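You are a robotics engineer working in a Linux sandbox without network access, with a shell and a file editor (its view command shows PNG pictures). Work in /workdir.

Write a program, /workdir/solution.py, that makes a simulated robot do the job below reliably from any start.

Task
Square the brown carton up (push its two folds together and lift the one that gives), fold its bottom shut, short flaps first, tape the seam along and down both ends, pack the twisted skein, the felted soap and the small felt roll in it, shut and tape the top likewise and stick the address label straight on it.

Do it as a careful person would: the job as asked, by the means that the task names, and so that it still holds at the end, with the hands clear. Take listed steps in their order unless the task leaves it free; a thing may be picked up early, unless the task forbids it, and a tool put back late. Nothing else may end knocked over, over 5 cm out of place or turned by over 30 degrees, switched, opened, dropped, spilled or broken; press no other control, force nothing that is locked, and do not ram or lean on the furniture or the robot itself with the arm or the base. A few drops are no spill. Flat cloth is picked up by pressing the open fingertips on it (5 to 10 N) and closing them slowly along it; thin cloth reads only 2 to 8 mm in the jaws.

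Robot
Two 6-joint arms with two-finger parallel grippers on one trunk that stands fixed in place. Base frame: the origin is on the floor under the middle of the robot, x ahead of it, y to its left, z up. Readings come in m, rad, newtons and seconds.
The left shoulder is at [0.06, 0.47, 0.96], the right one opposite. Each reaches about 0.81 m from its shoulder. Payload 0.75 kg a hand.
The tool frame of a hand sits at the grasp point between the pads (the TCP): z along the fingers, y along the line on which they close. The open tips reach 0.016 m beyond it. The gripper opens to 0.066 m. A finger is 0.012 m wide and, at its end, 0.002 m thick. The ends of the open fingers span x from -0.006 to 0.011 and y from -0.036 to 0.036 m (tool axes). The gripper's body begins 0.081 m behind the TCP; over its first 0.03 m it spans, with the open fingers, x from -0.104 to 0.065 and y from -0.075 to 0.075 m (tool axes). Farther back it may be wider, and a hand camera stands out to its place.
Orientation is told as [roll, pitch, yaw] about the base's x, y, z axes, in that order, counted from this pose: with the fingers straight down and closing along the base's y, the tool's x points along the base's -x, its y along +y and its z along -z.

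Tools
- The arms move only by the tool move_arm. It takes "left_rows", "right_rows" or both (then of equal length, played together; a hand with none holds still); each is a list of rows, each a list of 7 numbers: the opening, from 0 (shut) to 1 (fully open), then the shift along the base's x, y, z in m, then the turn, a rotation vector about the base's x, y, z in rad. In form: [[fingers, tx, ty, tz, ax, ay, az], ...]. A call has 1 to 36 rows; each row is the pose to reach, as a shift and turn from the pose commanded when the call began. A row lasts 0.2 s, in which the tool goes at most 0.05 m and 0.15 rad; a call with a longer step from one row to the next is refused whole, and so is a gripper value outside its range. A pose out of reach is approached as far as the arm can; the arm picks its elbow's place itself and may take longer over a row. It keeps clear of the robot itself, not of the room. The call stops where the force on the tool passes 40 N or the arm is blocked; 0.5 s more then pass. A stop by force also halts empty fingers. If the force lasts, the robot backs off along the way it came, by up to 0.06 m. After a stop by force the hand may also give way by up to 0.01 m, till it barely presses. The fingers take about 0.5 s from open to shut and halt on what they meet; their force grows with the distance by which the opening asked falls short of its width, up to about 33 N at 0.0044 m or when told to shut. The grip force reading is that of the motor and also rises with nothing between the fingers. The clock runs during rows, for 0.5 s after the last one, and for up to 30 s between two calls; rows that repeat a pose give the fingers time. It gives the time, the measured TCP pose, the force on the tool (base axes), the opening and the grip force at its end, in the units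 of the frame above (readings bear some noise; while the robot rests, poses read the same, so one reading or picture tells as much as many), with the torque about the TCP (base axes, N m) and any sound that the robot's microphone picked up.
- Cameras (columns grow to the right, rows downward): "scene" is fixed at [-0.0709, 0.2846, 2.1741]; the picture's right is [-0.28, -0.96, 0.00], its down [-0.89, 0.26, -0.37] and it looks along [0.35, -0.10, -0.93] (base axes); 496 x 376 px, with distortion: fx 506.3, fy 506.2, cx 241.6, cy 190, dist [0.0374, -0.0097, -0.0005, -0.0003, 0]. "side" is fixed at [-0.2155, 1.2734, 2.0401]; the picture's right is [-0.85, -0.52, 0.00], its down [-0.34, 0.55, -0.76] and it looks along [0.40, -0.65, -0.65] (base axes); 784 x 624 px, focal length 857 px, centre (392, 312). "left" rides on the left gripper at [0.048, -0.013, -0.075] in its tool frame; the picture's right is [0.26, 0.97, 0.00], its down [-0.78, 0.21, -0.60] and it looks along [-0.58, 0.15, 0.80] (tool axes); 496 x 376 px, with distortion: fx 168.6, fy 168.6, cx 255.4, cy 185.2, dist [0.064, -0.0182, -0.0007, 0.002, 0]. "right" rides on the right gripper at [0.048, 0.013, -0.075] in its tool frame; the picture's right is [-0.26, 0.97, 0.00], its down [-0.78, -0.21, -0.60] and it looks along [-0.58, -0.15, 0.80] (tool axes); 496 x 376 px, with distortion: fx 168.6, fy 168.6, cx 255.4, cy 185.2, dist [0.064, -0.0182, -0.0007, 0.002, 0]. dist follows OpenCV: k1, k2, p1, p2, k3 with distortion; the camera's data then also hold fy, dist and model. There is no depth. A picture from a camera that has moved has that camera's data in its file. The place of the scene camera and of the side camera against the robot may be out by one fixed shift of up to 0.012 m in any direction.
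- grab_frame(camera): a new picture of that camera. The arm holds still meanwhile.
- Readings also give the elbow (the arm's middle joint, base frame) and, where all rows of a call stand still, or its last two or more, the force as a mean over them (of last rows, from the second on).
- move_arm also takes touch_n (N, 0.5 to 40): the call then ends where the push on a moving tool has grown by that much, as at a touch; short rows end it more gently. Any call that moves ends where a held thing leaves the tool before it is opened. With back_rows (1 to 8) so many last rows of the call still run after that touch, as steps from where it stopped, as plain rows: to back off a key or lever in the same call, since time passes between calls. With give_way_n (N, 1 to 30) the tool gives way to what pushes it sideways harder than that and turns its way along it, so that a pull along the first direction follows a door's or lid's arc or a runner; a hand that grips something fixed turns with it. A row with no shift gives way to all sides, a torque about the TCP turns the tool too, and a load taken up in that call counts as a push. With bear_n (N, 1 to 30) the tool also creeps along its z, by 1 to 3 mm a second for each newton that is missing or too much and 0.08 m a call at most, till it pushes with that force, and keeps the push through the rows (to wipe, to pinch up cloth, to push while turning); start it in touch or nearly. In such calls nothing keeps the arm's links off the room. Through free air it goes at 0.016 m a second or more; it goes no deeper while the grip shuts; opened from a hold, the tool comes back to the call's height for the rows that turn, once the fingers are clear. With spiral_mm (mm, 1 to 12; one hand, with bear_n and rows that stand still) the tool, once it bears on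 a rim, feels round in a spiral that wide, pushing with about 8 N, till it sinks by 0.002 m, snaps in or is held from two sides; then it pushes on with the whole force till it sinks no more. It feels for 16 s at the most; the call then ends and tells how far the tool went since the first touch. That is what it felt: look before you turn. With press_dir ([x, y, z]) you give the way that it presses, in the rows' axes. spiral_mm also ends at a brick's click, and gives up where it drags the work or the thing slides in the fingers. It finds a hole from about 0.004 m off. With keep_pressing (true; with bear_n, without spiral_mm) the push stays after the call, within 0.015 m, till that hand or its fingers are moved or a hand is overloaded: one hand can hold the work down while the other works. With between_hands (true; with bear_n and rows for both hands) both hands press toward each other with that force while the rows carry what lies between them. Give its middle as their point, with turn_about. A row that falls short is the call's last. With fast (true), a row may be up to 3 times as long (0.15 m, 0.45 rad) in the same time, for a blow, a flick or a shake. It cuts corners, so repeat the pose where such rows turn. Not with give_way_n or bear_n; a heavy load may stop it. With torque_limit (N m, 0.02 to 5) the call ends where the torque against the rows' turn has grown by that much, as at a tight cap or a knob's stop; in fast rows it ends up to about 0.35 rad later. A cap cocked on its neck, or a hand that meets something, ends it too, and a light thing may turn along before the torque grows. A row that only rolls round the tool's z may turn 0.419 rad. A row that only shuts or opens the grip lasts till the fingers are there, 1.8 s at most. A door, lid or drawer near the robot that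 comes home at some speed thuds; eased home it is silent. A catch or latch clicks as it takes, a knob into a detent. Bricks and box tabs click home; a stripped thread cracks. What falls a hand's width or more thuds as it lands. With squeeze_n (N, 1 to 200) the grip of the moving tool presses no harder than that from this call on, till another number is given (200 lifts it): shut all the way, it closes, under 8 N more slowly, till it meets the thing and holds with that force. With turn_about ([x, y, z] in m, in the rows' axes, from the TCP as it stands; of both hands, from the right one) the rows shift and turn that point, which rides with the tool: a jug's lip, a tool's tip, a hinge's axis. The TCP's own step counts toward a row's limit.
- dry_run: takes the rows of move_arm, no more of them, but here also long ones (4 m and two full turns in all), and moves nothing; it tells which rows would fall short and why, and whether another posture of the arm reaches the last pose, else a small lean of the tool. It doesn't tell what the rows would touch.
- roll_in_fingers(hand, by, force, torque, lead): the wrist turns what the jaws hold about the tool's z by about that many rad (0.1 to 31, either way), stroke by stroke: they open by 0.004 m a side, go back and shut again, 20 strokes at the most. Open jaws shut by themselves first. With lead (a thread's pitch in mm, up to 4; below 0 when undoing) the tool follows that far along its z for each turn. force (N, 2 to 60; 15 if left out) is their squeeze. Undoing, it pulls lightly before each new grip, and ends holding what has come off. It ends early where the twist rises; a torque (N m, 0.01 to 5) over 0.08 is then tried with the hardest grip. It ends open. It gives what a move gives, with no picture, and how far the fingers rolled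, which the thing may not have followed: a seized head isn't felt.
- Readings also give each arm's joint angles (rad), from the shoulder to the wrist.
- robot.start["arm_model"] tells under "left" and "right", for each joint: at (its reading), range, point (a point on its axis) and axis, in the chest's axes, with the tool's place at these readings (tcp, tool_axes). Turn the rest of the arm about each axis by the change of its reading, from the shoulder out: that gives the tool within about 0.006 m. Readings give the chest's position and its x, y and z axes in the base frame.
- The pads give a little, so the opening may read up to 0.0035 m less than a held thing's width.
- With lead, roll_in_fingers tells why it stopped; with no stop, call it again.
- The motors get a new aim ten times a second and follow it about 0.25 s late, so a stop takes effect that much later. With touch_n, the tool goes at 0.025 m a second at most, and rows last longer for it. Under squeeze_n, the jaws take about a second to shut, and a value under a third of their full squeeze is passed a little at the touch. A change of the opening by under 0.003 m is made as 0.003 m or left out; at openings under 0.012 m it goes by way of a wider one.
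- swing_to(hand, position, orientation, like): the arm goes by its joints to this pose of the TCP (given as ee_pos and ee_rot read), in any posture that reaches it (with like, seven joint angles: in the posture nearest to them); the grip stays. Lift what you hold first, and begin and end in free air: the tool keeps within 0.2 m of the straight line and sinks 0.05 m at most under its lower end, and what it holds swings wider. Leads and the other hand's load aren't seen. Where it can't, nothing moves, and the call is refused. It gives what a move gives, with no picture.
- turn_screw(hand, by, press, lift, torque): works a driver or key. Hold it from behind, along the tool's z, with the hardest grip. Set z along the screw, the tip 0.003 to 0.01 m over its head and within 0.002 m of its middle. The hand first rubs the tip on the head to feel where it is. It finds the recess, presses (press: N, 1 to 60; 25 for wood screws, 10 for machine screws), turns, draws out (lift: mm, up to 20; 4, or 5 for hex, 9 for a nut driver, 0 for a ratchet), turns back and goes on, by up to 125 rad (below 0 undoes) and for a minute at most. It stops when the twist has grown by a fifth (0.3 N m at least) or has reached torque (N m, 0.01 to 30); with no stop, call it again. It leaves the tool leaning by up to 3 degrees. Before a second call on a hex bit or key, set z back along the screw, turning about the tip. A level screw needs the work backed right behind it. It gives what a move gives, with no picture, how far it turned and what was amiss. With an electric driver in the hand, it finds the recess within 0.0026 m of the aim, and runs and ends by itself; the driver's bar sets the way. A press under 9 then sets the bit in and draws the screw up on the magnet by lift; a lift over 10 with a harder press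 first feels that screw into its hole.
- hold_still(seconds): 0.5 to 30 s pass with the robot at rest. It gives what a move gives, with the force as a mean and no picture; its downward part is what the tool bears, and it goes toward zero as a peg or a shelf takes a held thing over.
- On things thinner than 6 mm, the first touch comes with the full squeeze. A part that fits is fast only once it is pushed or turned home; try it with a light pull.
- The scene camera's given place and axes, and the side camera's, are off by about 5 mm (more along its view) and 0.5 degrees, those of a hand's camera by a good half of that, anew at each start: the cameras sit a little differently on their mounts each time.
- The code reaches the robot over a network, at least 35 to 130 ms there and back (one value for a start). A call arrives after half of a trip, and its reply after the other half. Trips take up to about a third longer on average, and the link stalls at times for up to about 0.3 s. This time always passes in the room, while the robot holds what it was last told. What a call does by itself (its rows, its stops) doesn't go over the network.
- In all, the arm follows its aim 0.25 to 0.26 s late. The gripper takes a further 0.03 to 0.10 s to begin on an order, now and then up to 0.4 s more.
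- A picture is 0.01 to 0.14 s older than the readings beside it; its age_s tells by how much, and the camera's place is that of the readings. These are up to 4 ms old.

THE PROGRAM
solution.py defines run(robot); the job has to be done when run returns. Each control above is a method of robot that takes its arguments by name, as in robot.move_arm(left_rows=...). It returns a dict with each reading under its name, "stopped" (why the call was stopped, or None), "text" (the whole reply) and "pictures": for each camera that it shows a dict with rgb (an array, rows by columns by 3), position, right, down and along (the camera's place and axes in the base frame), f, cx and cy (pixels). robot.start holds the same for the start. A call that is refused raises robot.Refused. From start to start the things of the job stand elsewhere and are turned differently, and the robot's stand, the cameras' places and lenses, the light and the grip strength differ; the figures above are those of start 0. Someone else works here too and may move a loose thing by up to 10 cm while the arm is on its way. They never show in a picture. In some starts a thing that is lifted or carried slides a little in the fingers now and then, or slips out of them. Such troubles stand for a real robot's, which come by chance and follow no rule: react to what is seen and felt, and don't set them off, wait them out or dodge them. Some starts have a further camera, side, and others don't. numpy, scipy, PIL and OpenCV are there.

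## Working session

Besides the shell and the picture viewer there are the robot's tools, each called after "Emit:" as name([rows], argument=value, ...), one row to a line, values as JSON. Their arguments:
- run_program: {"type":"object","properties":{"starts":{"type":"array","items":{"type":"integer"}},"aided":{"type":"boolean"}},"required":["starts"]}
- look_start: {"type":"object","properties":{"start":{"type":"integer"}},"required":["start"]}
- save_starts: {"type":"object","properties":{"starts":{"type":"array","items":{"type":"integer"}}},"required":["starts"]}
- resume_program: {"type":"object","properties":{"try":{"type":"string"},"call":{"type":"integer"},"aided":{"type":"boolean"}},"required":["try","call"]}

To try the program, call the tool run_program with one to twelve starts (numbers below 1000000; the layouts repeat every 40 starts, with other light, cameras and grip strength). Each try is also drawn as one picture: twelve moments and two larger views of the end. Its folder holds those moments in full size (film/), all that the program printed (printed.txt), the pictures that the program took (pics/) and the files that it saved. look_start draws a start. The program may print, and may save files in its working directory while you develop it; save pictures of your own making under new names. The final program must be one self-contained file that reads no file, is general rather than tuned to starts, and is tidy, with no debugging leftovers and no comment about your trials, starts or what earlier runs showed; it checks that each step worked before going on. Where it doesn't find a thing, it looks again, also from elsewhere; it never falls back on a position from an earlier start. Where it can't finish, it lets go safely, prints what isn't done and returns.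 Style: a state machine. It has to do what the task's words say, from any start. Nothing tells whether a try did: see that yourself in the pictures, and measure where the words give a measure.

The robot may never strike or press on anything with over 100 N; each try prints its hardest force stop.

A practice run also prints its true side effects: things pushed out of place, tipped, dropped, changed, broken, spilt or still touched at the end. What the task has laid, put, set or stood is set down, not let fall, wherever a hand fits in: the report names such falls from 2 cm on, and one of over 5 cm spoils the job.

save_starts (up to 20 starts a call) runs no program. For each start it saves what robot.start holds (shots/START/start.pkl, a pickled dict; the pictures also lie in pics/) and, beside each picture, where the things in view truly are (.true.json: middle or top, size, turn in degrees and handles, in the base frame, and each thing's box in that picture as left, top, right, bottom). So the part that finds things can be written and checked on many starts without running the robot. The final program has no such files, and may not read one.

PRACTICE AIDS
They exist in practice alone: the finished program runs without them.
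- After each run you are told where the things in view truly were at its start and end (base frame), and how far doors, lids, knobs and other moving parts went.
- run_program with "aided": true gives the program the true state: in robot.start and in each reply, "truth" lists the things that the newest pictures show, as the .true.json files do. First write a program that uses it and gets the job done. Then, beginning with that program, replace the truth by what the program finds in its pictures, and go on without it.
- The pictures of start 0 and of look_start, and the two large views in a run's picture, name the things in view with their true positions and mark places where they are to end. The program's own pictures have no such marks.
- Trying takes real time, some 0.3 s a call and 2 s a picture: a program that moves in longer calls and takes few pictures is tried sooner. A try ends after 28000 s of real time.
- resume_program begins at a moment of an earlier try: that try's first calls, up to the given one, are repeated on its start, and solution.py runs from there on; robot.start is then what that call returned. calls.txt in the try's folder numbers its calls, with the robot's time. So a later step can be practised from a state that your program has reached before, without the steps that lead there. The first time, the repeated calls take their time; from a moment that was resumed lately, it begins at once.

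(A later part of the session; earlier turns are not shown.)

```bash
cd /workdir && sed -n 1,500p dev/src/c_job.py
```

```text
# ---------------------------------------------------------------- the job

TRIES = 12
# Angles of flaps from upright, inward. A short flap only passes between long flaps that are ajar.
AJAR, HALF_SHUT, SHUT = -6.0, 25.0, 87.0
GUN_WEIGHT = 3.5 * Z
# The way of the gun's roller, in stretches of points: toward the far end, up from the top, pitch of the gun, push
# toward the far end and push down.
TO_THE_WALL = [[(0.145, 0.04, -98), (0.14, -0.036, -82)]]
ON_THE_WALL = [[(0.119, -0.036, -79, -8)], [(0.119, -0.032, -79, -9)], [(0.119, -0.026, -80, -10)], [(0.119, -0.022, -81, -11.2)]]
UP_THE_WALL = [[(0.119, -0.018, -82, -8.5), (0.119, 0.002, -90, -8)]]
ONTO_THE_TOP = [[(0.119, 0.009, -102, -6.5), (0.115, 0.017, -112, -3), (0.095, 0.014, -116, 0, 2.5)],
                [(0.067, 0.012, -116, 0, 8)]]
OVER_THE_EDGE = [[(0.085, 0.028, -116), (0.07, 0.028, -116), (0.07, 0.012, -116, 0, 8.5)]]
ALONG_THE_TOP = [[(0.03, 0.012, -110, 0, 8.5)],
                 [(0.0, 0.012, -110, 0, 8.5), (-0.03, 0.012, -115, 0, 8.5)],
                 [(-0.06, 0.012, -125, 0, 8), (-0.08, 0.012, -135, 0, 7.5)],
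                 [(-0.105, 0.012, -146, 0, 7.5), (-0.134, 0.006, -155, 0, 2.5), (-0.132, 0.0, -162)]]
DOWN_THE_WALL = [[(-0.126, -0.007, -162)], [(-0.119, -0.007, -162, 2)], [(-0.119, -0.009, -162, 4)], [(-0.119, -0.011, -162, 6)],
                 [(-0.119, -0.028, -158, 6)], [(-0.119, -0.052, -152, 6)]]
EFFORTS = 1.0, 1.12, 1.25, 1.4
# The things to pack and where each is laid: from the carton's middle toward its far end and to the left, and the height
# from which it is lowered by feel. They keep to the near end, so that the far flap has room to be creased.
ITEMS = {"skein": (-0.025, -0.034, 0.043), "soap": (-0.025, 0.029, 0.05), "roll": (-0.033, -0.007, 0.057)}
SIZES = {"skein": (0.15, 0.038, 0.037), "roll": (0.13, 0.037, 0.038), "soap": (0.082, 0.054, 0.032)}
# Where the left hand looks from at first (x, y, z, heading, tilt, roll); the right hand mirrors it.
SURVEY = [(0.30, 0.42, 1.02, 0, 15, 0), (0.33, 0.45, 0.98, -50, 30, 0), (0.34, 0.33, 1.0, -60, 45, 50),
          (0.33, 0.22, 0.98, -30, 20, 90), (0.28, 0.18, 1.0, -20, 35, 0), (0.32, 0.17, 0.96, -50, 40, -60),
          (0.30, 0.20, 1.0, 20, 35, -40), (0.33, 0.30, 0.97, 40, 25, 0), (0.27, 0.33, 1.03, -15, 45, 0),
          (0.2, 0.27, 1.04, -10, 20, 0)]


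def apart(a, b):
    """How far two places (x, y, yaw) differ, with a turn counted 0.1 m from its middle."""
    return norm(np.subtract(a[:2], b[:2])) + 0.1 * abs(math.radians(wrap(a[2] - b[2], 180)))


def harder(stretches, effort):
    return [[(*point[:3], *(effort * push for push in point[3:])) for point in stretch] for stretch in stretches]


def footprint(name, place):
    """The blocks that a thing fills."""
    parts = {"gun": [((0.04, 0.0085), (0.104, 0.104, 0.058)), ((-0.09, -0.018), (0.13, 0.024, 0.046)), ((0.12, -0.035), (0.07, 0.06, 0.054))],
             "label": [((0.026, 0), (0.13, 0.12, 0.075))]}.get(name) or [((0, 0), SIZES[name])]
    return [block(level(place) + rot(Z, place[2]) @ vec(*middle, size[2] / 2), place[2], size) for middle, size in parts]


def sprawl(place, fingers=True):
    """Balls that fill the room which the flat carton, and the hands at its folds, take on the table."""
    spots = [(x, y, 0.012) for x in (-0.097, -0.04, 0.18, 0.237) for y in np.linspace(-0.113, 0.113, 7)]
    spots += [(-0.128, -0.02, 0.026), (-0.128, 0.02, 0.026), (ramp(place[1], 0.1, 0.15, -0.175, -0.128), 0, 0.022),
              (0.272, -0.01, 0.024), (0.272, 0.01, 0.024)] * fingers
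    return np.array([(*(level(place, TABLE + 0.019) + rot(Z, place[2]) @ vec(x, y, 0)), radius) for x, y, radius in spots])


def lying(place, opening):
    """The carton that lies on a long wall at a place, with the short walls raised by an angle."""
    return Carton("lying", *(place + 0.072 * cos(opening) * heading(place[2])), opening - 90)


class Job:
    """A state machine: each state does one step, checks it and names the next state."""

    def __init__(self, robot):
        self.hands = Hands(robot)
        self.L, self.R, self.eyes = self.hands.L, self.hands.R, Eyes(self.hands)
        self.go, self.solid = self.hands.go, self.hands.solid
        self.places, self.homes, self.flat, self.opening, self.carton, self.front = {}, {}, None, 0, None, 0.2
        self.visits, self.packed, self.taped, self.labelled = collections.Counter(), set(), set(), False
        self.maybe, self.goal, self.seat, self.label_grip, self.label_bite = [], None, None, None, 0.03

    def step(self, state):
        """Run one state and name the next."""
        self.visits[state] += 1
        if self.visits[state] > TRIES:
            return "give_up"
        try:
            return getattr(self, state)()
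        except (Trouble, self.hands.robot.Refused) as trouble:
            print(f"{state}: {trouble}")
            return "done" if state == "give_up" else "recover"

    def next_step(self):
        """The step that the squared carton, as it was last seen, is ready for."""
        pose, (far, left, near, right) = self.carton.pose, self.carton.flaps
        if pose in ("lying", "on end"):
            return "stand_up" if pose == "lying" else "set_upright"
        if pose in self.taped:
            return "tip_over" if pose == "bottom up" else "press_label" if self.label_on_top() is not None else "take_label"
        if self.to_pack:
            return "pick" if max(left, right) < -25 else "spread"
        if min(left, right) > 72:
            return "check_tape"
        if right > HALF_SHUT:
            return "shove" if self.astray else "fold_near" if abs(left) < 12 else "fold_right"
        if not -14 < left < (3 if pose == "upright" else 14):
            return "spread" if left > 0 else "gather"
        creased = far > SHUT - 4 * min(self.visits["crease_far"], 4) and self.visits["crease_far"] > self.visits["fold_right"]
        return "fold_near" if creased and near > 30 else "fold_short"

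    @property
    def to_pack(self):
        return [name for name in ITEMS if name not in self.packed and self.carton.pose == "upright"]

    # ------------------------------------------------------------ mishaps

    def put_back(self, arm):
        """Set the thing in this hand down at its home."""
        name = arm.holds
        place, way = self.homes[name]
        if name == "gun":
            way = [(p - axes @ (self.seat[0] + self.seat[1] @ HANDLE), axes) for p, axes in way]
        self.hands.enter(arm, [(0.0,)], lambda: way)
        self.go({arm: [way[1], (way[2][0] + 0.002 * Z, None, None, 0.3 * GUN_WEIGHT * (name == "gun"))]}, step=0.009)
        self.hands.jaws([arm], 1, NONE)
        self.note(name, place)
        self.go({arm: way[0]})

    def free_hands(self):
        """Set down what the hands hold, but for the label, and back them off. What has slipped out is sought below."""
        for arm in (self.R, self.L):
            if arm.holds in self.homes and arm.width < 0.012:
                self.places[arm.holds], arm.holds = level(arm.p, self.places[arm.holds][2]), None
            if arm.holds == "carton":
                self.hands.lower(arm, 0.06 * (arm.width > 0.001))
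            if arm.holds == "carton" or not arm.holds and arm.width > 0.001:
                self.let_go(arm)
            if arm.holds == "gun":
                self.go({arm: (arm.aim[0] + 0.025 * unit(level(arm.p + arm.R @ self.roller - self.carton.top, 0)), None, None, GUN_WEIGHT)}, step=0.008)
                self.go({arm: [arm.eased(max(arm.aim_q[2], elbow)) for elbow in (0.75, 0.85, 0.95)]}, swing=0.05)
            back = 0.08 * level(arm.shoulder - arm.p, 0) + np.clip(1.1 - arm.p[2], 0.0, 0.12) * Z
            self.go({arm: (arm.aim[0] + back, None, None, NONE)}, step=0.015)
            self.hands.settle(arm, within=0.006)
            if arm.holds in self.homes:
                self.put_back(arm)

    def recover(self):
        self.free_hands()
        return "survey" if not self.carton else "inspect_lying" if self.carton.pose == "lying" and not self.maybe else "inspect"

    def give_up(self):
        steps = {"square the carton up": self.opening > 72, "shut and tape its bottom": "bottom up" in self.taped,
                 **{f"pack the {name}": name in self.packed for name in ITEMS},
                 "shut and tape its top": "upright" in self.taped, "stick the label on straight": self.labelled}
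        print("Not done:", ", ".join(step for step, done in steps.items() if not done))
        self.free_hands()
        return "done"

    # ------------------------------------------------------------ looking

    def lookout(self, arm, target, bearing=105, rise=42, away=0.27):
        """A pose from which the hand's camera has a target clear of the fingers."""
        toward = bearing * arm.side
        return target + away * (cos(rise) * heading(toward) + sin(rise) * Z), lean(toward + 180, 78 - rise), 1, NONE

    def note(self, name, place):
        self.places[name], self.solid[name] = place, footprint(name, place)

    def locate(self, name, arm):
        """Find a thing anew: from where the hand is, else from other sides. Tells whether it lay as it was thought to."""
        old, views = self.places[name], [self.eyes.look(arm), self.eyes.look()]
        for bearing in (None, 130, 175, 90):
            if bearing:
                self.hands.travel({arm: self.lookout(arm, level(old), -bearing, 55, 0.3)})
                views = views[-2:] + [self.eyes.look(arm), self.eyes.look()]
            place, score = spot(name, views, old, 0.25 if bearing else 0.13)
            if score > 0.45:
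                self.note(name, level(place, old[2] + wrap(place[2] - old[2], 180)))
                return not bearing and apart(old, place) < 0.015
        raise Trouble(f"the {name} is not to be seen")

    def lies_before(self, arm, name):
        """Whether a hand that is close to a thing sees it in its place."""
        view, place = self.eyes.look(arm), self.places[name]
        if name == "label":
            off, share = label_offset(view, place)
            return share > 0.45 and norm(off) < 0.02
        return apart(spot(name, [view], place, 0.13)[0], place) < 0.025

    def reach_for(self, arm, name, options, way_for):
        """Go to the second point of the best way to a thing, and see at both points that it still lies there. Gives that way."""
        for attempt in range(5):
            chosen = self.hands.enter(arm, options, way_for, [name])
            if self.locate(name, arm):
                way = way_for(*chosen)
                self.go({arm: way[1]}, free=True)
                if attempt > 1 or self.lies_before(arm, name):
                    return way
                self.go({arm: way[0]})
        raise Trouble(f"the {name} does not stay where it is seen")

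    def taken(self, arm, name, way):
        """Note that a hand has taken a thing by this way; the tape gun keeps its first home."""
        arm.holds, self.solid[name] = name, []
        if name in ITEMS or name not in self.homes:
            self.homes[name] = self.places[name], [pose[:2] for pose in way]

    def watch(self, *arms, flaps=()):
        """Find the carton anew, and the angles of these flaps; these arms are free to go and look."""
        for bearing, span, least in ((105, 0.13, 0.72), (135, 0.13, 0.68), (80, 0.24, 0.64)):
            if arms:
                self.hands.travel({arm: self.lookout(arm, self.carton.middle + 0.03 * Z, bearing, 51, 0.29) for arm in arms})
            numbers, share, carton = find_carton([self.carton] + self.maybe, self.eyes.look_all(), flaps, span)
            if share > least:
                carton.numbers = numbers
                self.carton, self.solid["carton"], self.maybe = carton, carton.blocks(), []
                return
        raise Trouble("the carton does not show as it should")

    def confirm(self):
        """Make sure that nobody has moved the carton while a hand was on its way."""
        numbers, share, carton = find_carton([self.carton], self.eyes.look_all(), (), 0.13)
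        if share > 0.68 and apart(numbers, carton.numbers) > 0.015:
            carton.numbers = numbers
            raise Trouble("the carton has been moved")

    def inspect(self):
        """Look at the squared carton with the free hands, and name the step that it is ready for."""
        loose = self.carton.pose in {"bottom up", "upright"} - self.taped
        self.watch(*(arm for arm in (self.L, self.R) if not arm.holds), flaps=FLAPS * loose)
        return self.next_step()

    def watch_lying(self, wide=0.132):
        """Find the lying carton anew, flat or opened by some angle; tells whether it shows."""
        views = self.eyes.look_all()

        def find(place, angle, span):
            if angle < 5:
                return *find_flat(views, place, span, min(40, 8 + 230 * span)), 0
            numbers, share = lying(place, angle).fit(views, span)
            return numbers[:3] + 0.072 * sin(numbers[3]) * heading(numbers[2]), share, 90 + numbers[3]

        others = sorted((a for a in (0, 12, 26, 42, 58, 74, 88) if abs(a - self.opening) > 5), key=lambda a: abs(a - self.opening))
        for angle, span in [(self.opening, 0.024), (self.opening, wide)] + [(a, wide) for a in others]:
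            place, share, angle = find(self.flat, angle, span)
            if share > 0.6:
                place, share, angle = find(place, angle, 0.006)
            if share > 0.72:
                self.flat, self.opening, self.carton = place, angle, lying(place, angle)
                self.solid["carton"] = self.carton.blocks() if angle else []
                return True
        return False

    def lies_still(self):
        place, opening = self.flat, self.opening
        return self.watch_lying() and apart(place, self.flat) < 0.008 and abs(opening - self.opening) < 6

    def inspect_lying(self):
        """Look at the lying carton with both hands, and name the step that it is ready for."""
        middle = level(self.flat, TABLE + 0.07 * sin(self.opening)) + 0.07 * cos(self.opening) * heading(self.flat[2])
        for bearing, away, wide in ((125, 0.27, 0.132), (100, 0.33, 0.25)):
            self.hands.travel({arm: self.lookout(arm, middle, bearing, away=away) for arm in (self.L, self.R)})
            if self.watch_lying(wide):
                return "make_room" if self.opening < 14 else "flatten" if self.opening < 72 else "stand_up"
        raise Trouble("the lying carton is not to be seen")

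    def survey(self):
        """Look round with both hands, calibrate on what is seen and find the things."""
        self.solid["back"], views = [between((0.5, -1, 0), (1, 1, 1.04))], []
        for x, y, z, toward, tilt, roll in SURVEY:
            self.hands.travel({arm: (vec(x, y * arm.side, z), lean(toward * arm.side, tilt, roll * arm.side), 1)
                               for arm in (self.L, self.R)})
            views += [self.eyes.look(self.L), self.eyes.look(self.R)]
        views.append(self.eyes.look())
        self.flat, share = self.eyes.calibrate(views)
        if share < 0.55:
            return "survey"
        self.front = table_front(views)
        self.solid["back"] = [between((self.front + 0.35, -0.02, 0), (1, 0.7, 1.04)), between((self.front + 0.49, -1, 0), (1, 1, 1.1))]
        for name in PARTS:
            side = 1 if name in ITEMS else -1
            place, score = spot(name, [v for v in views if not v.arm or v.arm.side == side], (self.front + 0.2, 0.36 * side), 0.3)
            if score < 0.4:
                return "survey"
            self.note(name, place)
        self.carton = lying(self.flat, 0)
        return "make_room"

    # ------------------------------------------------------------ squaring the carton

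    def berth(self, yaw, wish, nearest=0.36, gap=0.045):
        """A place for the standing carton at the table's front, as near to the y wished for as other things allow."""
        x = max(nearest, self.front + 0.03 + 0.05 * abs(cos(yaw)) + 0.025 * abs(sin(yaw)))
        rim = np.array([rot(Z, yaw) @ vec(a, b, 0.03) for a in np.linspace(-0.105, 0.105, 5) for b in (-0.07, 0, 0.07)])
        things = [b for name in ITEMS for b in self.solid.get(name, [])]
        hand = self.R.balls(*self.to_handle(25, 0)[-1])

        def cost(y):
            balls = np.column_stack([rim + vec(x, y, TABLE), np.full(len(rim), gap)])
            walls = block((x, y, TABLE), yaw, (LONG + 0.03, SHORT + 0.03, 0.36))
            return abs(y - wish) + 8 * overlap(balls, self.solid["gun"]) + 5 * overlap(balls, things) + 8 * overlap(hand, [walls])

        return vec(x, min(np.arange(-0.08, 0.12, 0.005), key=cost), yaw)

    def taping_berth(self):
        """With the seam across the right arm, the gun reaches both of its ends."""
        place = self.berth(-27, ramp(self.front, 0.29, 0.37, 0.015, -0.01), 0.385 if self.carton.pose == "upright" else 0.36, 0.028)
        return level(place, azimuth(place - self.R.shoulder) - 84)

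    @property
    def astray(self):
        return apart(self.carton.numbers, self.taping_berth()) > 0.035 + 0.01 * self.visits["shove"]

    @property
    def packing_y(self):
        """The farther off the table is, the nearer to the left arm the carton is packed."""
        return ramp(self.front, 0.28, 0.38, 0.04, 0.09)

    def crowding(self, place, fingers=True):
        """How much the flat carton would run into other things at this place."""
        balls = sprawl(place, fingers)
        return overlap(balls, self.solid["gun"]) + 0.5 * overlap(balls, [b for name in ITEMS for b in self.solid[name]])

    def hindrance(self, name, place):
        """How much a thing to pack would be in the way at this place: of squaring, or of the hand beside the open carton."""
        return overlap(sprawl(self.goal), footprint(name, place)) + max(0.0, self.packing_y + 0.21 - place[1])

    def make_room(self):
        """Choose where both hands get at the flat carton's folds, and name what has to be done first."""
        def cost(place):
            left, right = (level(place) + along * heading(place[2]) for along in (-0.12, 0.26))
            return (10 * self.crowding(place) + 3 * max(0.0, abs(place[0] - x - 0.01) - 0.02) + max(0.0, abs(place[1] - 0.12) - 0.04)
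                    + 4 * max(0.0, norm(right - level(self.R.shoulder)) - 0.58) + 0.004 * max(0.0, abs(place[2] + 86) - 8)
                    + 0.05 * max(0.0, place[2] + 25 - azimuth(left - self.L.shoulder))
                    + 0.3 * apart(place, self.flat) + 5 * self.crowding((place + self.flat) / 2, False))

        x = max(0.37, self.front + 0.07)
        best = min((vec(x + dx, self.flat[1] + dy, yaw) for dx in (-0.015, 0, 0.02, 0.04)
                    for dy in np.arange(-0.1, 0.061, 0.01) for yaw in range(-102, -69, 6)), key=cost)
        stays = cost(self.flat) < cost(best) + 0.07 * (1 + self.visits["slide"])
        self.goal = self.flat if stays else best
        if self.visits["clear"] < 5 and any(self.hindrance(name, self.places[name]) > 0.004 for name in ITEMS):
            return "clear"
        return "square" if stays else "slide"

    def clear(self):
        """Lay the thing that is most in the way aside."""
        L, name = self.L, max(ITEMS, key=lambda name: self.hindrance(name, self.places[name]))
        others = [b for other in ITEMS if other != name for b in self.solid[other]]

        def dislike(place):
            spots = [(k * SIZES[name][0], 0) for k in (-0.4, 0.4)] + [(0, -0.022), (0, 0.022)]
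            room = np.array([(*(level(place, TABLE + 0.019) + rot(Z, place[2]) @ vec(x, y, 0)), 0.04) for x, y in spots])
            return 60 * (overlap(room, others) + self.hindrance(name, place - 0.025 * Y)) + apart(place, self.places[name])

        def down(*place):
            return [(level(place, L.aim[0][2] + z), rot(Z, place[2] - azimuth(-L.aim[1][:, 0])) @ L.aim[1]) for z in (0.06, 0.025, 0)]

        if self.grasp(name):
            leftmost = max(0.39, *(self.places[other][1] for other in ITEMS))
            places = [vec(x, y, yaw) for x in np.arange(max(0.31, self.front + 0.08), self.front + 0.26, 0.02)
                      for y in np.arange(leftmost, 0.25, -0.015) for yaw in (-25, 0, 25)]
            place = self.hands.choose(L, [(dislike(place), *place) for place in places], down)[0]
            self.homes[name] = vec(*place), down(*place)
            self.go({L: (L.aim[0] + 0.06 * Z,)}, step=0.015)
            self.put_back(L)
        return "make_room"

    def slide(self):
        """Drag the flat carton to its goal under the fingertips; to turn it takes both hands."""
        start, goal = self.flat, self.goal

        def drag(along, toward, tilt):
            R, places = lean(toward, tilt), [start + (goal - start) * k for k in (0, 0.5, 1)]
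            way = [tip_at(level(p, TABLE + 0.007) + along * heading(p[2]), rot(Z, p[2] - start[2]) @ R, 1,
                          4 * units(level(p - start, 0)) - 6 * Z) for p in places]
            return [(way[0][0] + 0.06 * Z, R, 1, NONE)] + way + [(way[-1][0] + 0.1 * Z, way[-1][1], 1, NONE)]

        def options(arm, *alongs):
            return {arm: [(5 * abs(along - 0.07) + 0.02 * tilt, along, azimuth(level(start) + along * heading(start[2]) - arm.shoulder), tilt)
                          for along in alongs or (-0.03, 0.02, 0.07, 0.12, 0.17) for tilt in (0, 6, 12)]}

        def cost(team):
            return sum(self.hands.choose(arm, team[arm], drag)[2] for arm in team) + 0.2 * abs(goal[2] - start[2]) * (len(team) == 1)

        team = min(options(self.L), options(self.R), {**options(self.L, -0.06), **options(self.R, 0.2)}, key=cost)
        ways = {arm: drag(*self.hands.enter(arm, team[arm], drag)) for arm in team}
        if self.lies_still():
            self.go({arm: way[1:-1] for arm, way in ways.items()}, step=0.01)
            self.go({arm: (arm.p + 0.08 * Z, None, None, NONE) for arm in team})
            self.flat = goal
        return "inspect_lying"

    def square(self):
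        """Push the two folds together, lift the right one, and bend the walls well over so that they spring back square."""
        L, R, yaw = self.L, self.R, self.flat[2]
        e, shift, effort = heading(yaw), np.clip(self.flat[1] - 0.05, 0.05, 0.12), ramp(self.visits["square"], 1, 4, 1, 1.4)
        left, right = level(self.flat) - 0.128 * e, level(self.flat) + 0.268 * e

        def both(up, inward=0.0, force=0.0):
            return {L: tip_at(left + inward * e + up * Z, lean(yaw, 4), 0.6, force * e),
                    R: tip_at(right - inward * e + up * Z, lean(yaw + 180, 14), 0, -force * e)}

        def lifted(angles, effort=1.0):
            ways = {L: [], R: []}
            for angle in angles:
                force = min(effort * np.interp(angle, [0, 10, 30, 60, 90], [19, 17, 10, 7, 6]), L.hardest(e), R.hardest(e))
                slide, arc = ramp(angle, 30, 90, 0, 1), SHORT * ((cos(angle) - 1) * e + sin(angle) * Z)
                ways[L].append(tip_at(left + slide * (shift * e + 0.008 * Z), lean(yaw, ramp(angle, 14, 85, 4, 52)), None, force * e))
                ways[R].append(tip_at(right + slide * (shift * e - 0.025 * Z) + arc, lean(yaw + 180, ramp(angle, 40, 90, 14, 0)), None, -force * e))
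            return ways

        def over(angle, force):
            return tip_at(top + 0.125 * (cos(angle) * e + (sin(angle) - 1) * Z),
                          lean(yaw + 160, ramp(angle, 100, 140, 0, 25), -20), None, force * (-4 * e - 10 * Z))

        self.hands.travel({arm: (p, axes, 1) for arm, (p, axes, *_) in both(0.09).items()})
        if not self.lies_still():
            return "inspect_lying"
        self.go(both(0.015), step=0.02, free=True)
        self.hands.settle(L, R, within=0.003)
        self.go(both(-0.006), step=0.005)
        left[2], right[2] = L.tip[2] + 0.0028, R.tip[2] + 0.005
        self.go(both(0.0), step=0.005)
        self.hands.creep(both(0.0, 0.018), 4)
        self.go(both(0.0, 0.02, 2), step=0.005)
        left, right = L.tip, R.tip
        self.go(lifted([0], effort), step=0.005)
        span = norm(L.tip - R.tip)
        self.go(lifted([2, 4, 6, 8, 10, 14, 18, 22, 26, 30], effort), step=0.006)
        if not 0.004 < span - norm(L.tip - R.tip) < 0.03:
            self.go(lifted([20, 10, 4], 0.4), step=0.01)
            self.go({arm: [(arm.p + k * 0.02 * e + 0.005 * Z, None, None, NONE), (arm.p + k * 0.04 * e + 0.09 * Z,)]
                     for arm, k in ((L, -1), (R, 1))})
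            return "inspect_lying"
        self.go(lifted(range(40, 91, 10)), step=0.01)
        self.flat, self.opening, top = self.flat + shift * e, 84, R.tip - 0.004 * Z
        self.go({R: tip_at(top, R.aim[1], None, -5 * e - 10 * Z)}, step=0.005)
        self.go({L: [tip_at(L.tip + 0.05 * Z - 0.03 * e, L.aim[1], None, NONE), tip_at(left + 0.19 * Z - 0.1 * e, lean(yaw, 13))]})
        self.go({R: [over(angle, ramp(angle, 90, 120, 1, 0.3)) for angle in range(95, 151, 5)]}, step=0.01)
        self.go({R: [over(angle, 0) for angle in range(150, 99, -10)] + [(top + 0.06 * Z,), (top + 0.1 * Z + 0.02 * e,)]}, step=0.02)
        self.solid["carton"] = lying(self.flat, self.opening).blocks()
        return "inspect_lying"

    def flatten(self):
        """Press a carton that is only ajar flat again, to begin anew."""
        e, axes = heading(self.flat[2]), lean(self.flat[2] + 180, 10)
        way = [tip_at(level(self.flat, TABLE + 0.004) + (0.05 + SHORT * cos(angle)) * e + SHORT * sin(angle) * Z, axes, 1, -5 * Z)
               for angle in np.linspace(self.opening, 0, 8)]
        self.hands.travel({self.R: (way[0][0] + 0.04 * Z, axes, 1)})
        self.go({self.R: way + [(way[-1][0] + 0.1 * Z, axes, 1, NONE)]}, step=0.015)
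        self.opening = 8
        return "inspect_lying"

    # ------------------------------------------------------------ holding the carton by a flap

    def pinch(self, arm, flap, options, onward=lambda p, R, *more: []):
        """Take hold of a flap. Options: dislike, along, tilt, roll and what more the way onward needs. Gives that way."""
        def way(along, tilt, roll, *more):
            p, R = self.carton.pinched(flap, self.carton.flaps[flap], along, tilt, roll)
            off = self.carton.pinched(flap, self.carton.flaps[flap], along, tilt, roll, 0.11)[0]
            poses = [(off - 0.02 * R[:, 2], R, 1, NONE), (p, R)] + onward(p, R, *more)
            return poses + [self.withdrawn(*poses[-1])]

        chosen = self.hands.enter(arm, options, way)
        poses = way(*chosen)
        self.confirm()
        self.go({arm: poses[1]}, step=0.015)
        self.hands.jaws([arm], 0)
        if not 0.001 < arm.width < 0.009:
            raise Trouble("no flap is between the fingers")
        arm.holds = "carton"
        return poses[2:-1], *chosen[3:]

    @staticmethod
    def withdrawn(p, R):
        return p - 0.035 * R[:, 2] + 0.025 * Z, R

    def let_go(self, *arms):
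        self.hands.jaws(arms, 1, NONE)
        self.go({arm: self.withdrawn(*arm.aim) for arm in arms})

    def swing(self, p, R, after, heights, sense=1):
        """The way of a hand that holds the carton while this turns into another pose; heights are those of its middle."""
        start, axis = self.carton, sense * rotvec(after.attitude @ self.carton.attitude.T)
        way = []
        for k, height in zip(np.linspace(0, 1, len(heights)), heights):
            Q = rot(Z, start.yaw + k * (after.yaw - start.yaw)) @ turn(k * axis) @ rot(Z, -start.yaw)
            way.append((level(start.middle + k * (after.middle - start.middle), TABLE + height) + Q @ (p - start.middle), Q @ R))
        return way

    def expect(self, after):
        """The carton is about to be moved; till it is seen again, it may also be as it was."""
        self.carton, self.solid["carton"], self.maybe = after, after.blocks(), [self.carton]

    def set_down(self, arm, way, after):
        self.expect(after)
        self.go({arm: way[:-1]}, step=0.025)
        self.go({arm: (*way[-1], None, -2 * Z)}, step=0.01)

    def carry(self, arm, place):
        """Slide the carton, which this hand holds, to a place."""
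        after, lift = self.carton.at(place), self.carton.lift
        self.set_down(arm, self.swing(*arm.aim, after, (lift + 0.004, lift + 0.01, lift + 0.01, lift + 0.01, lift + 0.008, lift)), after)

    def stand_up(self):
        """Take a short bottom flap and stand the carton on its other end; its weight shears it meanwhile."""
```

```bash
cd /workdir && sed -n 500,800p dev/src/c_job.py
```

```text
        """Take a short bottom flap and stand the carton on its other end; its weight shears it meanwhile."""
        goals = {yaw: Carton("bottom up", *self.berth(yaw, 0.03), -20) for yaw in (-85, -70, -55)}

        def onward(p, R, yaw):
            return self.swing(p, R, goals[yaw], (0.074, 0.13, 0.17, 0.18, 0.185, 0.175, 0.16, 0.1215))

        options = [(0.01 * abs(tilt - 45) + 0.01 * abs(yaw + 85) + 5 * abs(along + 0.015), along, tilt, roll, yaw)
                   for along in (-0.015, -0.04) for tilt in (30, 45, 55) for roll in (0, 180) for yaw in goals]
        way, yaw = self.pinch(self.L, NEAR, options, onward)
        self.set_down(self.L, way, goals[yaw])
        self.let_go(self.L)
        return self.inspect()

    # ------------------------------------------------------------ shutting an end

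    def hold(self, arm, along, place):
        """Take the right long flap toward one end, raise it upright, slide the carton to a place, and press it down."""
        carton, after = self.carton, Carton(self.carton.pose, *place)

        def onward(p, axes, *grasp):
            raised = [carton.pinched(RIGHT, angle, *grasp) for angle in np.linspace(carton.flaps[RIGHT], AJAR, 4)]
            return raised + self.swing(*raised[-1], after, [after.lift] * 3)

        grasps = [(along, -np.sign(along) * tilt, roll) for tilt in (0, 10, 20, 30, 42) for roll in (0, 180)]
        way, *_ = self.pinch(arm, RIGHT, [(0.02 * abs(abs(grasp[1]) - 20), *grasp, *grasp) for grasp in grasps], onward)
        self.go({arm: [(*pose, None, -2 * Z) for pose in way[:4]]}, step=0.012)
        carton.flaps[RIGHT] = AJAR
        if apart(after.numbers, carton.numbers) > 0.025:
            self.carry(arm, place)
        self.go({arm: (None, None, None, -4 * Z)})
        self.watch(self.hands.other(arm))

    def push_short(self, flap, angles, aside, tilt, grip, force):
        """The way of two fingertips on a short flap, so far to the left of its middle."""
        inward, left = self.carton.crease(flap)[2], heading(self.carton.yaw + 90)
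        axes = lean(azimuth(inward), tilt)
        arc = [tip_at(self.carton.on_flap(flap, angle, 0.05, 0.003) + aside * left, axes, grip, force * (cos(angle) * inward - sin(angle) * Z))
               for angle in angles]
        return [(arc[0][0] - 0.06 * inward + 0.02 * Z, axes, grip, NONE), (arc[0][0] - 0.025 * inward, axes)] + arc

    def true_up(self):
        """Take a short flap in each hand, and bring the walls square while the carton slides to lie between the arms."""
        after, grasps = Carton(self.carton.pose, *self.berth(-80, 0.02)), {}

        def onward(flap, *grasp):
            stages = [Carton(after.pose, *numbers) for numbers in np.linspace(self.carton.numbers[:4], after.numbers[:4], 5)]
            return [stage.pinched(flap, 0, *grasp) for stage in stages] + [after.pinched(flap, 8, *grasp)]

        for arm, flap, side in ((self.L, NEAR, -1), (self.R, FAR, 1)):
            options = [(0.02 * abs(tilt - 10), *grasp, flap, *grasp) for tilt in (-10, 0, 10, 20, 30, 42)
                       for grasp in [(0.025 * side, tilt * side, 90 - 90 * side)]]
            _, *grasps[arm] = self.pinch(arm, flap, options, lambda p, R, *grasp: onward(*grasp))
            if arm is self.L and self.carton.yaw > -32:
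                self.carry(arm, after.numbers[:3])
                self.watch(self.R)
        ways = {arm: onward(*grasp) for arm, grasp in grasps.items()}
        after.flaps[:] = self.carton.flaps
        self.expect(after)
        self.go({arm: [(*pose, None, -1.5 * Z) for pose in way] for arm, way in ways.items()}, step=0.012)
        self.hands.jaws(ways, 0.45, NONE)

    def fold_short(self):
        """Push both short flaps in at once, so that the pushes cancel."""
        def push(flap):
            inward, way = carton.crease(flap)[2], []
            for angle in range(0, 101, 10):
                axes = rot(np.cross(inward, Z), ramp(angle, 0, 60, 5, 25)) @ lean(carton.yaw + 90, 10)
                point = carton.on_flap(flap, angle, 0.052, 0.002) + 0.025 * heading(carton.yaw + 90)
                way.append(tip_at(point + 0.015 * axes[:, 1] * np.sign(axes[:, 1] @ inward), axes, 0.45,
                                  ramp(angle, 0, 30, 0, 4) * (cos(angle) * inward - sin(angle) * Z)))
            return way

        fresh = max(self.carton.flaps[[FAR, NEAR]]) < 14
        if fresh:
            self.true_up()
        carton = self.carton
        ways = {self.L: push(NEAR), self.R: push(FAR)}
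        if not fresh:
            self.hands.travel({arm: (way[0][0] + 0.05 * Z, *way[0][1:]) for arm, way in ways.items()})
            self.confirm()
        self.go(ways, step=0.01)
        carton.flaps[[FAR, NEAR]] = 60, 100
        self.leave_flap(self.R, FAR)
        self.watch(flaps=[FAR])
        if carton.flaps[FAR] > 40:
            return "crease_far"
        self.leave_flap(self.L, NEAR)
        self.inspect()
        return "spread"

    def leave_flap(self, arm, flap):
        inward = self.carton.crease(flap)[2]
        self.go({arm: [(arm.aim[0] + up * Z - out * inward, None, None, NONE) for up, out in ((0.055, 0.03), (0.1, 0.1))]}, step=0.02)

    def crease_far(self):
        """Pinch the far flap well down toward its wall, so that it stays shut by itself."""
        R, carton = self.R, self.carton
        middle, _, inward, _ = carton.crease(FAR)

        def press(tilt):
            return [tip_at(middle + (inside - 0.036) * inward + 0.028 * heading(carton.yaw + 90) + z * Z, lean(carton.yaw + 90, tilt), 1)
                    for inside, z in ((0.03, 0.11), (0.035, 0.05), (0.046, 0.015), (0.046, -0.006), (0.042, -0.028))]

        way = press(*self.hands.enter(R, [(0.02 * tilt, tilt) for tilt in (6, 12, 18, 26)], press, ["carton"]))
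        self.go({R: way[1]}, free=True)
        self.go({R: way[2:]}, step=0.01)
        self.go({R: [(R.aim[0] - 0.002 * inward, None, grip) for grip in (0.8, 0.6, 0.4)]})
        self.hands.jaws([R], 0.19 if self.visits["crease_far"] == 1 else 0)
        self.hands.jaws([R], 1)
        self.go({R: way[0]}, step=0.02)
        self.leave_flap(self.L, NEAR)
        carton.flaps[[FAR, NEAR]] = 100, 60
        return self.inspect()

    def fold_near(self):
        """Slide the carton to where it is taped; there one finger keeps the near flap down and the other backs the left wall."""
        L, R = self.L, self.R
        if self.carton.flaps[RIGHT] <= HALF_SHUT:
            self.hold(R, -0.035, self.taping_berth())
        carton, seam, left = self.carton, heading(self.carton.yaw), heading(self.carton.yaw + 90)
        way = self.push_short(NEAR, np.linspace(25, 102, 7), 0.077, 35, 1, 2.5)
        self.hands.travel({L: (way[0][0] - 0.02 * seam, *way[0][1:])})
        self.go({L: (way[1][0] - 0.02 * seam,)}, free=True)
        self.go({L: way[2:] + [(way[-1][0] - 0.033 * (1 - grip) * left, None, grip) for grip in (0.85, 0.7, 0.55, 0.44)]}, step=0.01)
        carton.flaps[NEAR] = 100
        self.let_go(R)
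        self.watch(R)
        if norm(L.tip - carton.on_flap(NEAR, 100, 0.05) - 0.0585 * left) > 0.02:
            raise Trouble("the near flap has not gone down")
        return "fold_right"

    def fold_right(self):
        """Fold the right long flap over the short ones, pushing against the left hand."""
        L, R, carton = self.L, self.R, self.carton
        inward, angles = carton.crease(RIGHT)[2], np.linspace(min(0.0, carton.flaps[RIGHT]), 90, 10)

        def push(skew, tilt, roll):
            axes = lean(azimuth(inward) + skew, tilt, roll)
            shift = -0.027 * heading(carton.yaw) - 0.034 * axes[:, 1] * np.sign(axes[2, 1])
            arc = [tip_at(carton.on_flap(RIGHT, angle, ramp(angle, 45, 90, 0.056, 0.045), 0.004) + shift, axes, 1,
                          5 * cos(angle) * inward - np.interp(angle, [0, 45, 90], [2, 5, 12]) * Z) for angle in angles]
            return [(arc[0][0] - 0.05 * inward + 0.02 * Z, axes, 1), (arc[0][0] - 0.03 * inward, axes)] + arc

        options = [(0.02 * abs(skew) + 0.02 * abs(tilt - 45), skew, tilt, roll) for skew in (0, 12, 24) for tilt in (35, 45, 55) for roll in (90, -90)]
        way = push(*self.hands.enter(R, options, push))
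        self.go({R: way[1]}, free=True)
        self.go({R: way[2:], L: [(None, None, None, -4.5 * cos(angle) * inward - 2.5 * Z) for angle in angles]}, step=0.012)
        if R.p[2] > R.aim[0][2] + 0.012:
            self.go({R: way[-3:] + way[-1:] * 8}, step=0.006)
        carton.flaps[RIGHT], before = 90, carton.numbers.copy()
        self.watch()
        if R.p[2] > R.aim[0][2] + 0.012 or apart(before, carton.numbers) > 0.03:
            raise Trouble("the right flap has not gone down")
        return "fold_left"

    def fold_left(self):
        """Fold the left long flap, and hold both long flaps down with the left hand."""
        L, R, carton = self.L, self.R, self.carton
        inward, axes = carton.crease(LEFT)[2], lean(carton.yaw, 35)

        def straddle(angle):
            grip = ramp(angle, 60, 90, 1, 0.8)
            point = carton.on_flap(LEFT, angle, ramp(angle, 0, 90, 0.055, 0.048), 0.0025) - 0.072 * heading(carton.yaw)
            return tip_at(point + 0.033 * grip * inward, axes, grip,
                          ramp(angle, 0, 20, 0, 6) * cos(angle) * inward - np.interp(angle, [0, 60, 90], [0, 6, 16]) * Z)

        way = [straddle(angle) for angle in (-40, -25, 0, 10, 20, 30, 45, 55, 65, 75, 85, 90) if angle > min(carton.flaps[LEFT], 90) - 15]
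        if norm(L.tip - carton.top) > 0.12:
            self.hands.travel({L: (way[0][0] + 0.04 * Z, axes, 1, NONE)})
        else:
            self.go({L: [(L.aim[0] + 0.025 * Z - 0.004 * inward, None, None, NONE), (L.aim[0] + 0.05 * Z - 0.006 * inward, axes, 1)]}, step=0.015)
        self.go({L: way}, step=0.01)
        self.go({R: [(R.p + 0.03 * Z, None, None, NONE), (R.p + 0.08 * Z + 0.06 * inward,)]})
        carton.flaps[:] = 90
        self.watch(R, flaps=[LEFT, RIGHT])
        if min(carton.flaps[[LEFT, RIGHT]]) < 40 or abs(L.tip[2] - carton.top[2]) > 0.009 or self.astray:
            raise Trouble("the long flaps have not gone down as they should")
        return "take_gun"

    # ------------------------------------------------------------ taping

    def to_handle(self, tilt, skew):
        """The way down to the tape gun's handle."""
        place = self.places["gun"]
        p, axes = level(place, TABLE + 0.029) + rot(Z, place[2]) @ HANDLE, lean(place[2] + skew, tilt, 180)
        return [(p + z * Z, axes, 1) for z in (0.13, 0.04, 0)]

    def seat_cost(self, seat):
        way = self.taping(seat)
        return self.R.rate(way)[0] + 40 * max(0.0, self.R.postures(*way[1][:2])[1] + 0.04)

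    def take_gun(self):
        R = self.R
        options = [(self.seat_cost(gun_seat(tilt)) + 0.04 * abs(skew), tilt, skew) for tilt in range(25, 41, 5) for skew in (-6, -3, 0, 3, 6)]
        way = self.reach_for(R, "gun", options, self.to_handle)
        self.go({R: way[2]}, step=0.012)
        self.hands.jaws([R], 0)
        if not 0.018 < R.width < 0.026:
            self.let_go(R)
            return "take_gun"
        self.taken(R, "gun", way)
        self.seat = gun_seat(math.degrees(math.acos(-R.R[2, 2])))
        self.go({R: (*way[0][:2], None, GUN_WEIGHT)}, step=0.015)
        return "right_gun"

    def right_gun(self):
        """A gun that has sagged in the fingers shortens the reach: it is set right against the carton's side."""
        R, right = self.R, heading(self.carton.yaw - 90)
        best = min(map(gun_seat, range(28, 45, 4)), key=self.seat_cost)

        def way(x, pitch):
            poses = [(self.gun_pose(seat, x, z, pitch), off) for seat, z, off in
                     ((self.seat, 0.04, 0.14), (self.seat, -0.025, 0.125), (self.seat, -0.025, 0.103), (best, -0.025, 0.1), (best, -0.02, 0.125), (best, 0.05, 0.125))]
            return [(p + off * right, *more) for (p, *more), off in poses]

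        options = [(3 * abs(x - 0.04), x, pitch) for x in (0.0, 0.04, 0.08) for pitch in (-70, -90, -110, -130)]
        self.seat_gun()
        chosen = self.hands.enter(R, options, way)
        for _ in range(3):
            self.seat_gun()
            if self.seat_cost(self.seat) < self.seat_cost(best) + 0.35 or self.seat[1][2, 0] < best[1][2, 0] + 0.07:
                break
            self.go({R: way(*chosen)}, step=0.012, swing=0.06)
        return "tape"

    def seat_gun(self):
        """Look how the gun sits in the right hand."""
        if self.R.width < 0.012:
            raise Trouble("the tape gun is not in the hand")
        seat, share = find_held_gun(self.eyes.look(self.R), self.R.p, self.R.R)
        origin, axes = self.seat = seat if share > 0.72 else self.seat
        self.R.load = np.array([(*(origin + axes @ part), radius) for part, radius in
                                ((HUB, 0.058), (ROLLER - 0.02 * X, 0.035), (HANDLE - 0.09 * X, 0.018))])

    @property
    def roller(self):
        return self.seat[0] + self.seat[1] @ ROLLER

    @property
    def roller_at(self):
        """Where the roller is, from the middle of the carton's top and in its axes."""
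        return (self.R.p + self.R.R @ self.roller - self.carton.top) @ rot(Z, self.carton.yaw)

    def gun_pose(self, seat, x, z, pitch, forward=0.0, down=0.0):
        """The way point for a point of the roller's way. At the walls the gun is turned against the arm's yielding."""
        seam = heading(self.carton.yaw)
        nose, side = sin(pitch) * Z - cos(pitch) * seam, np.cross(seam, Z)
        axes = rot(Z, -np.sign(x) * ramp(abs(x), 0.08, 0.119, 0, 4)) @ np.column_stack([nose, np.cross(side, nose), side]) @ seat[1].T
        return self.carton.top + x * seam + z * Z - axes @ (seat[0] + seat[1] @ ROLLER), axes, None, GUN_WEIGHT + forward * seam - down * Z

    def taping(self, seat):
        return [self.gun_pose(seat, *point) for point in sum(TO_THE_WALL + ON_THE_WALL[:1] + UP_THE_WALL + ONTO_THE_TOP + ALONG_THE_TOP + DOWN_THE_WALL, [])]

    def seat_under(self, push=0.0):
        """The gun twists in the fingers as it is pushed against a wall: its seat once that push has dropped to this."""
        now = self.R.push @ heading(self.carton.yaw)
        back = rot(Z, azimuth(self.seat[1][:, 0]) * (min(push / now, 1.0) - 1 if abs(now) > 1 else 0.0))
        return back @ self.seat[0], back @ self.seat[1]

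    def roll_tape(self, stretches, *axes):
        """Lead the roller, steering it sideways and along these axes. Gives the number of rips heard as the tape unrolls."""
        self.hands.heard = ""
        for stretch in stretches:
            self.seat_gun()
            self.go({self.R: [self.gun_pose(self.seat_under(*point[3:4]), *point) for point in stretch]}, step=0.007)
            for axis in (heading(self.carton.yaw + 90), *axes):
                self.R.steer(axis, self.roller)
        return self.hands.heard.count("rip")

    def start_tape(self):
        """Press the roller on the far wall, harder and higher till the tape takes, and roll it onto the top. Tells whether that worked."""
        self.roll_tape(TO_THE_WALL)
        for effort, stretch in zip(EFFORTS, ON_THE_WALL):
            if self.roll_tape([stretch]):
                break
        rips = self.roll_tape(harder(UP_THE_WALL, max(effort, EFFORTS[1])) + ONTO_THE_TOP)
        caught = bool(self.roller_at[0] > 0.085)
        return rips + self.roll_tape(OVER_THE_EDGE * caught + ALONG_THE_TOP[:1]) >= 2 and self.roller_at[0] < 0.07

    def end_tape(self):
        """Roll down the near wall; again and harder where the tape does not take or the roller rides up over the edge."""
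        for effort in EFFORTS:
            rips = 0
            for stretch in harder(DOWN_THE_WALL, effort):
                rips += self.roll_tape([stretch], Z)
                x, _, z = self.roller_at
                if x > -0.105 and z > -0.008:
                    break
            if rips >= 2 and z < -0.025:
                return True
        return False

    def tear_tape(self):
        """Tip the gun onto its blade and lift it off, as far as the wrist can follow."""
        R, (x, _, z) = self.R, self.roller_at
        for less in (0, 12, 24, 36):
            way = [self.gun_pose(self.seat, 1.3 * x, z + 0.015, ramp(x, -0.12, 0.12, -130 - less / 2, -95)),
                   self.gun_pose(self.seat, 1.25 * x, z + 0.14, -110 + less * np.sign(x))]
            if R.strain(self.hands.sample(R, [R.aim] + way), R.aim_q) < 2:
                break
        self.go({R: way}, step=0.012)
```

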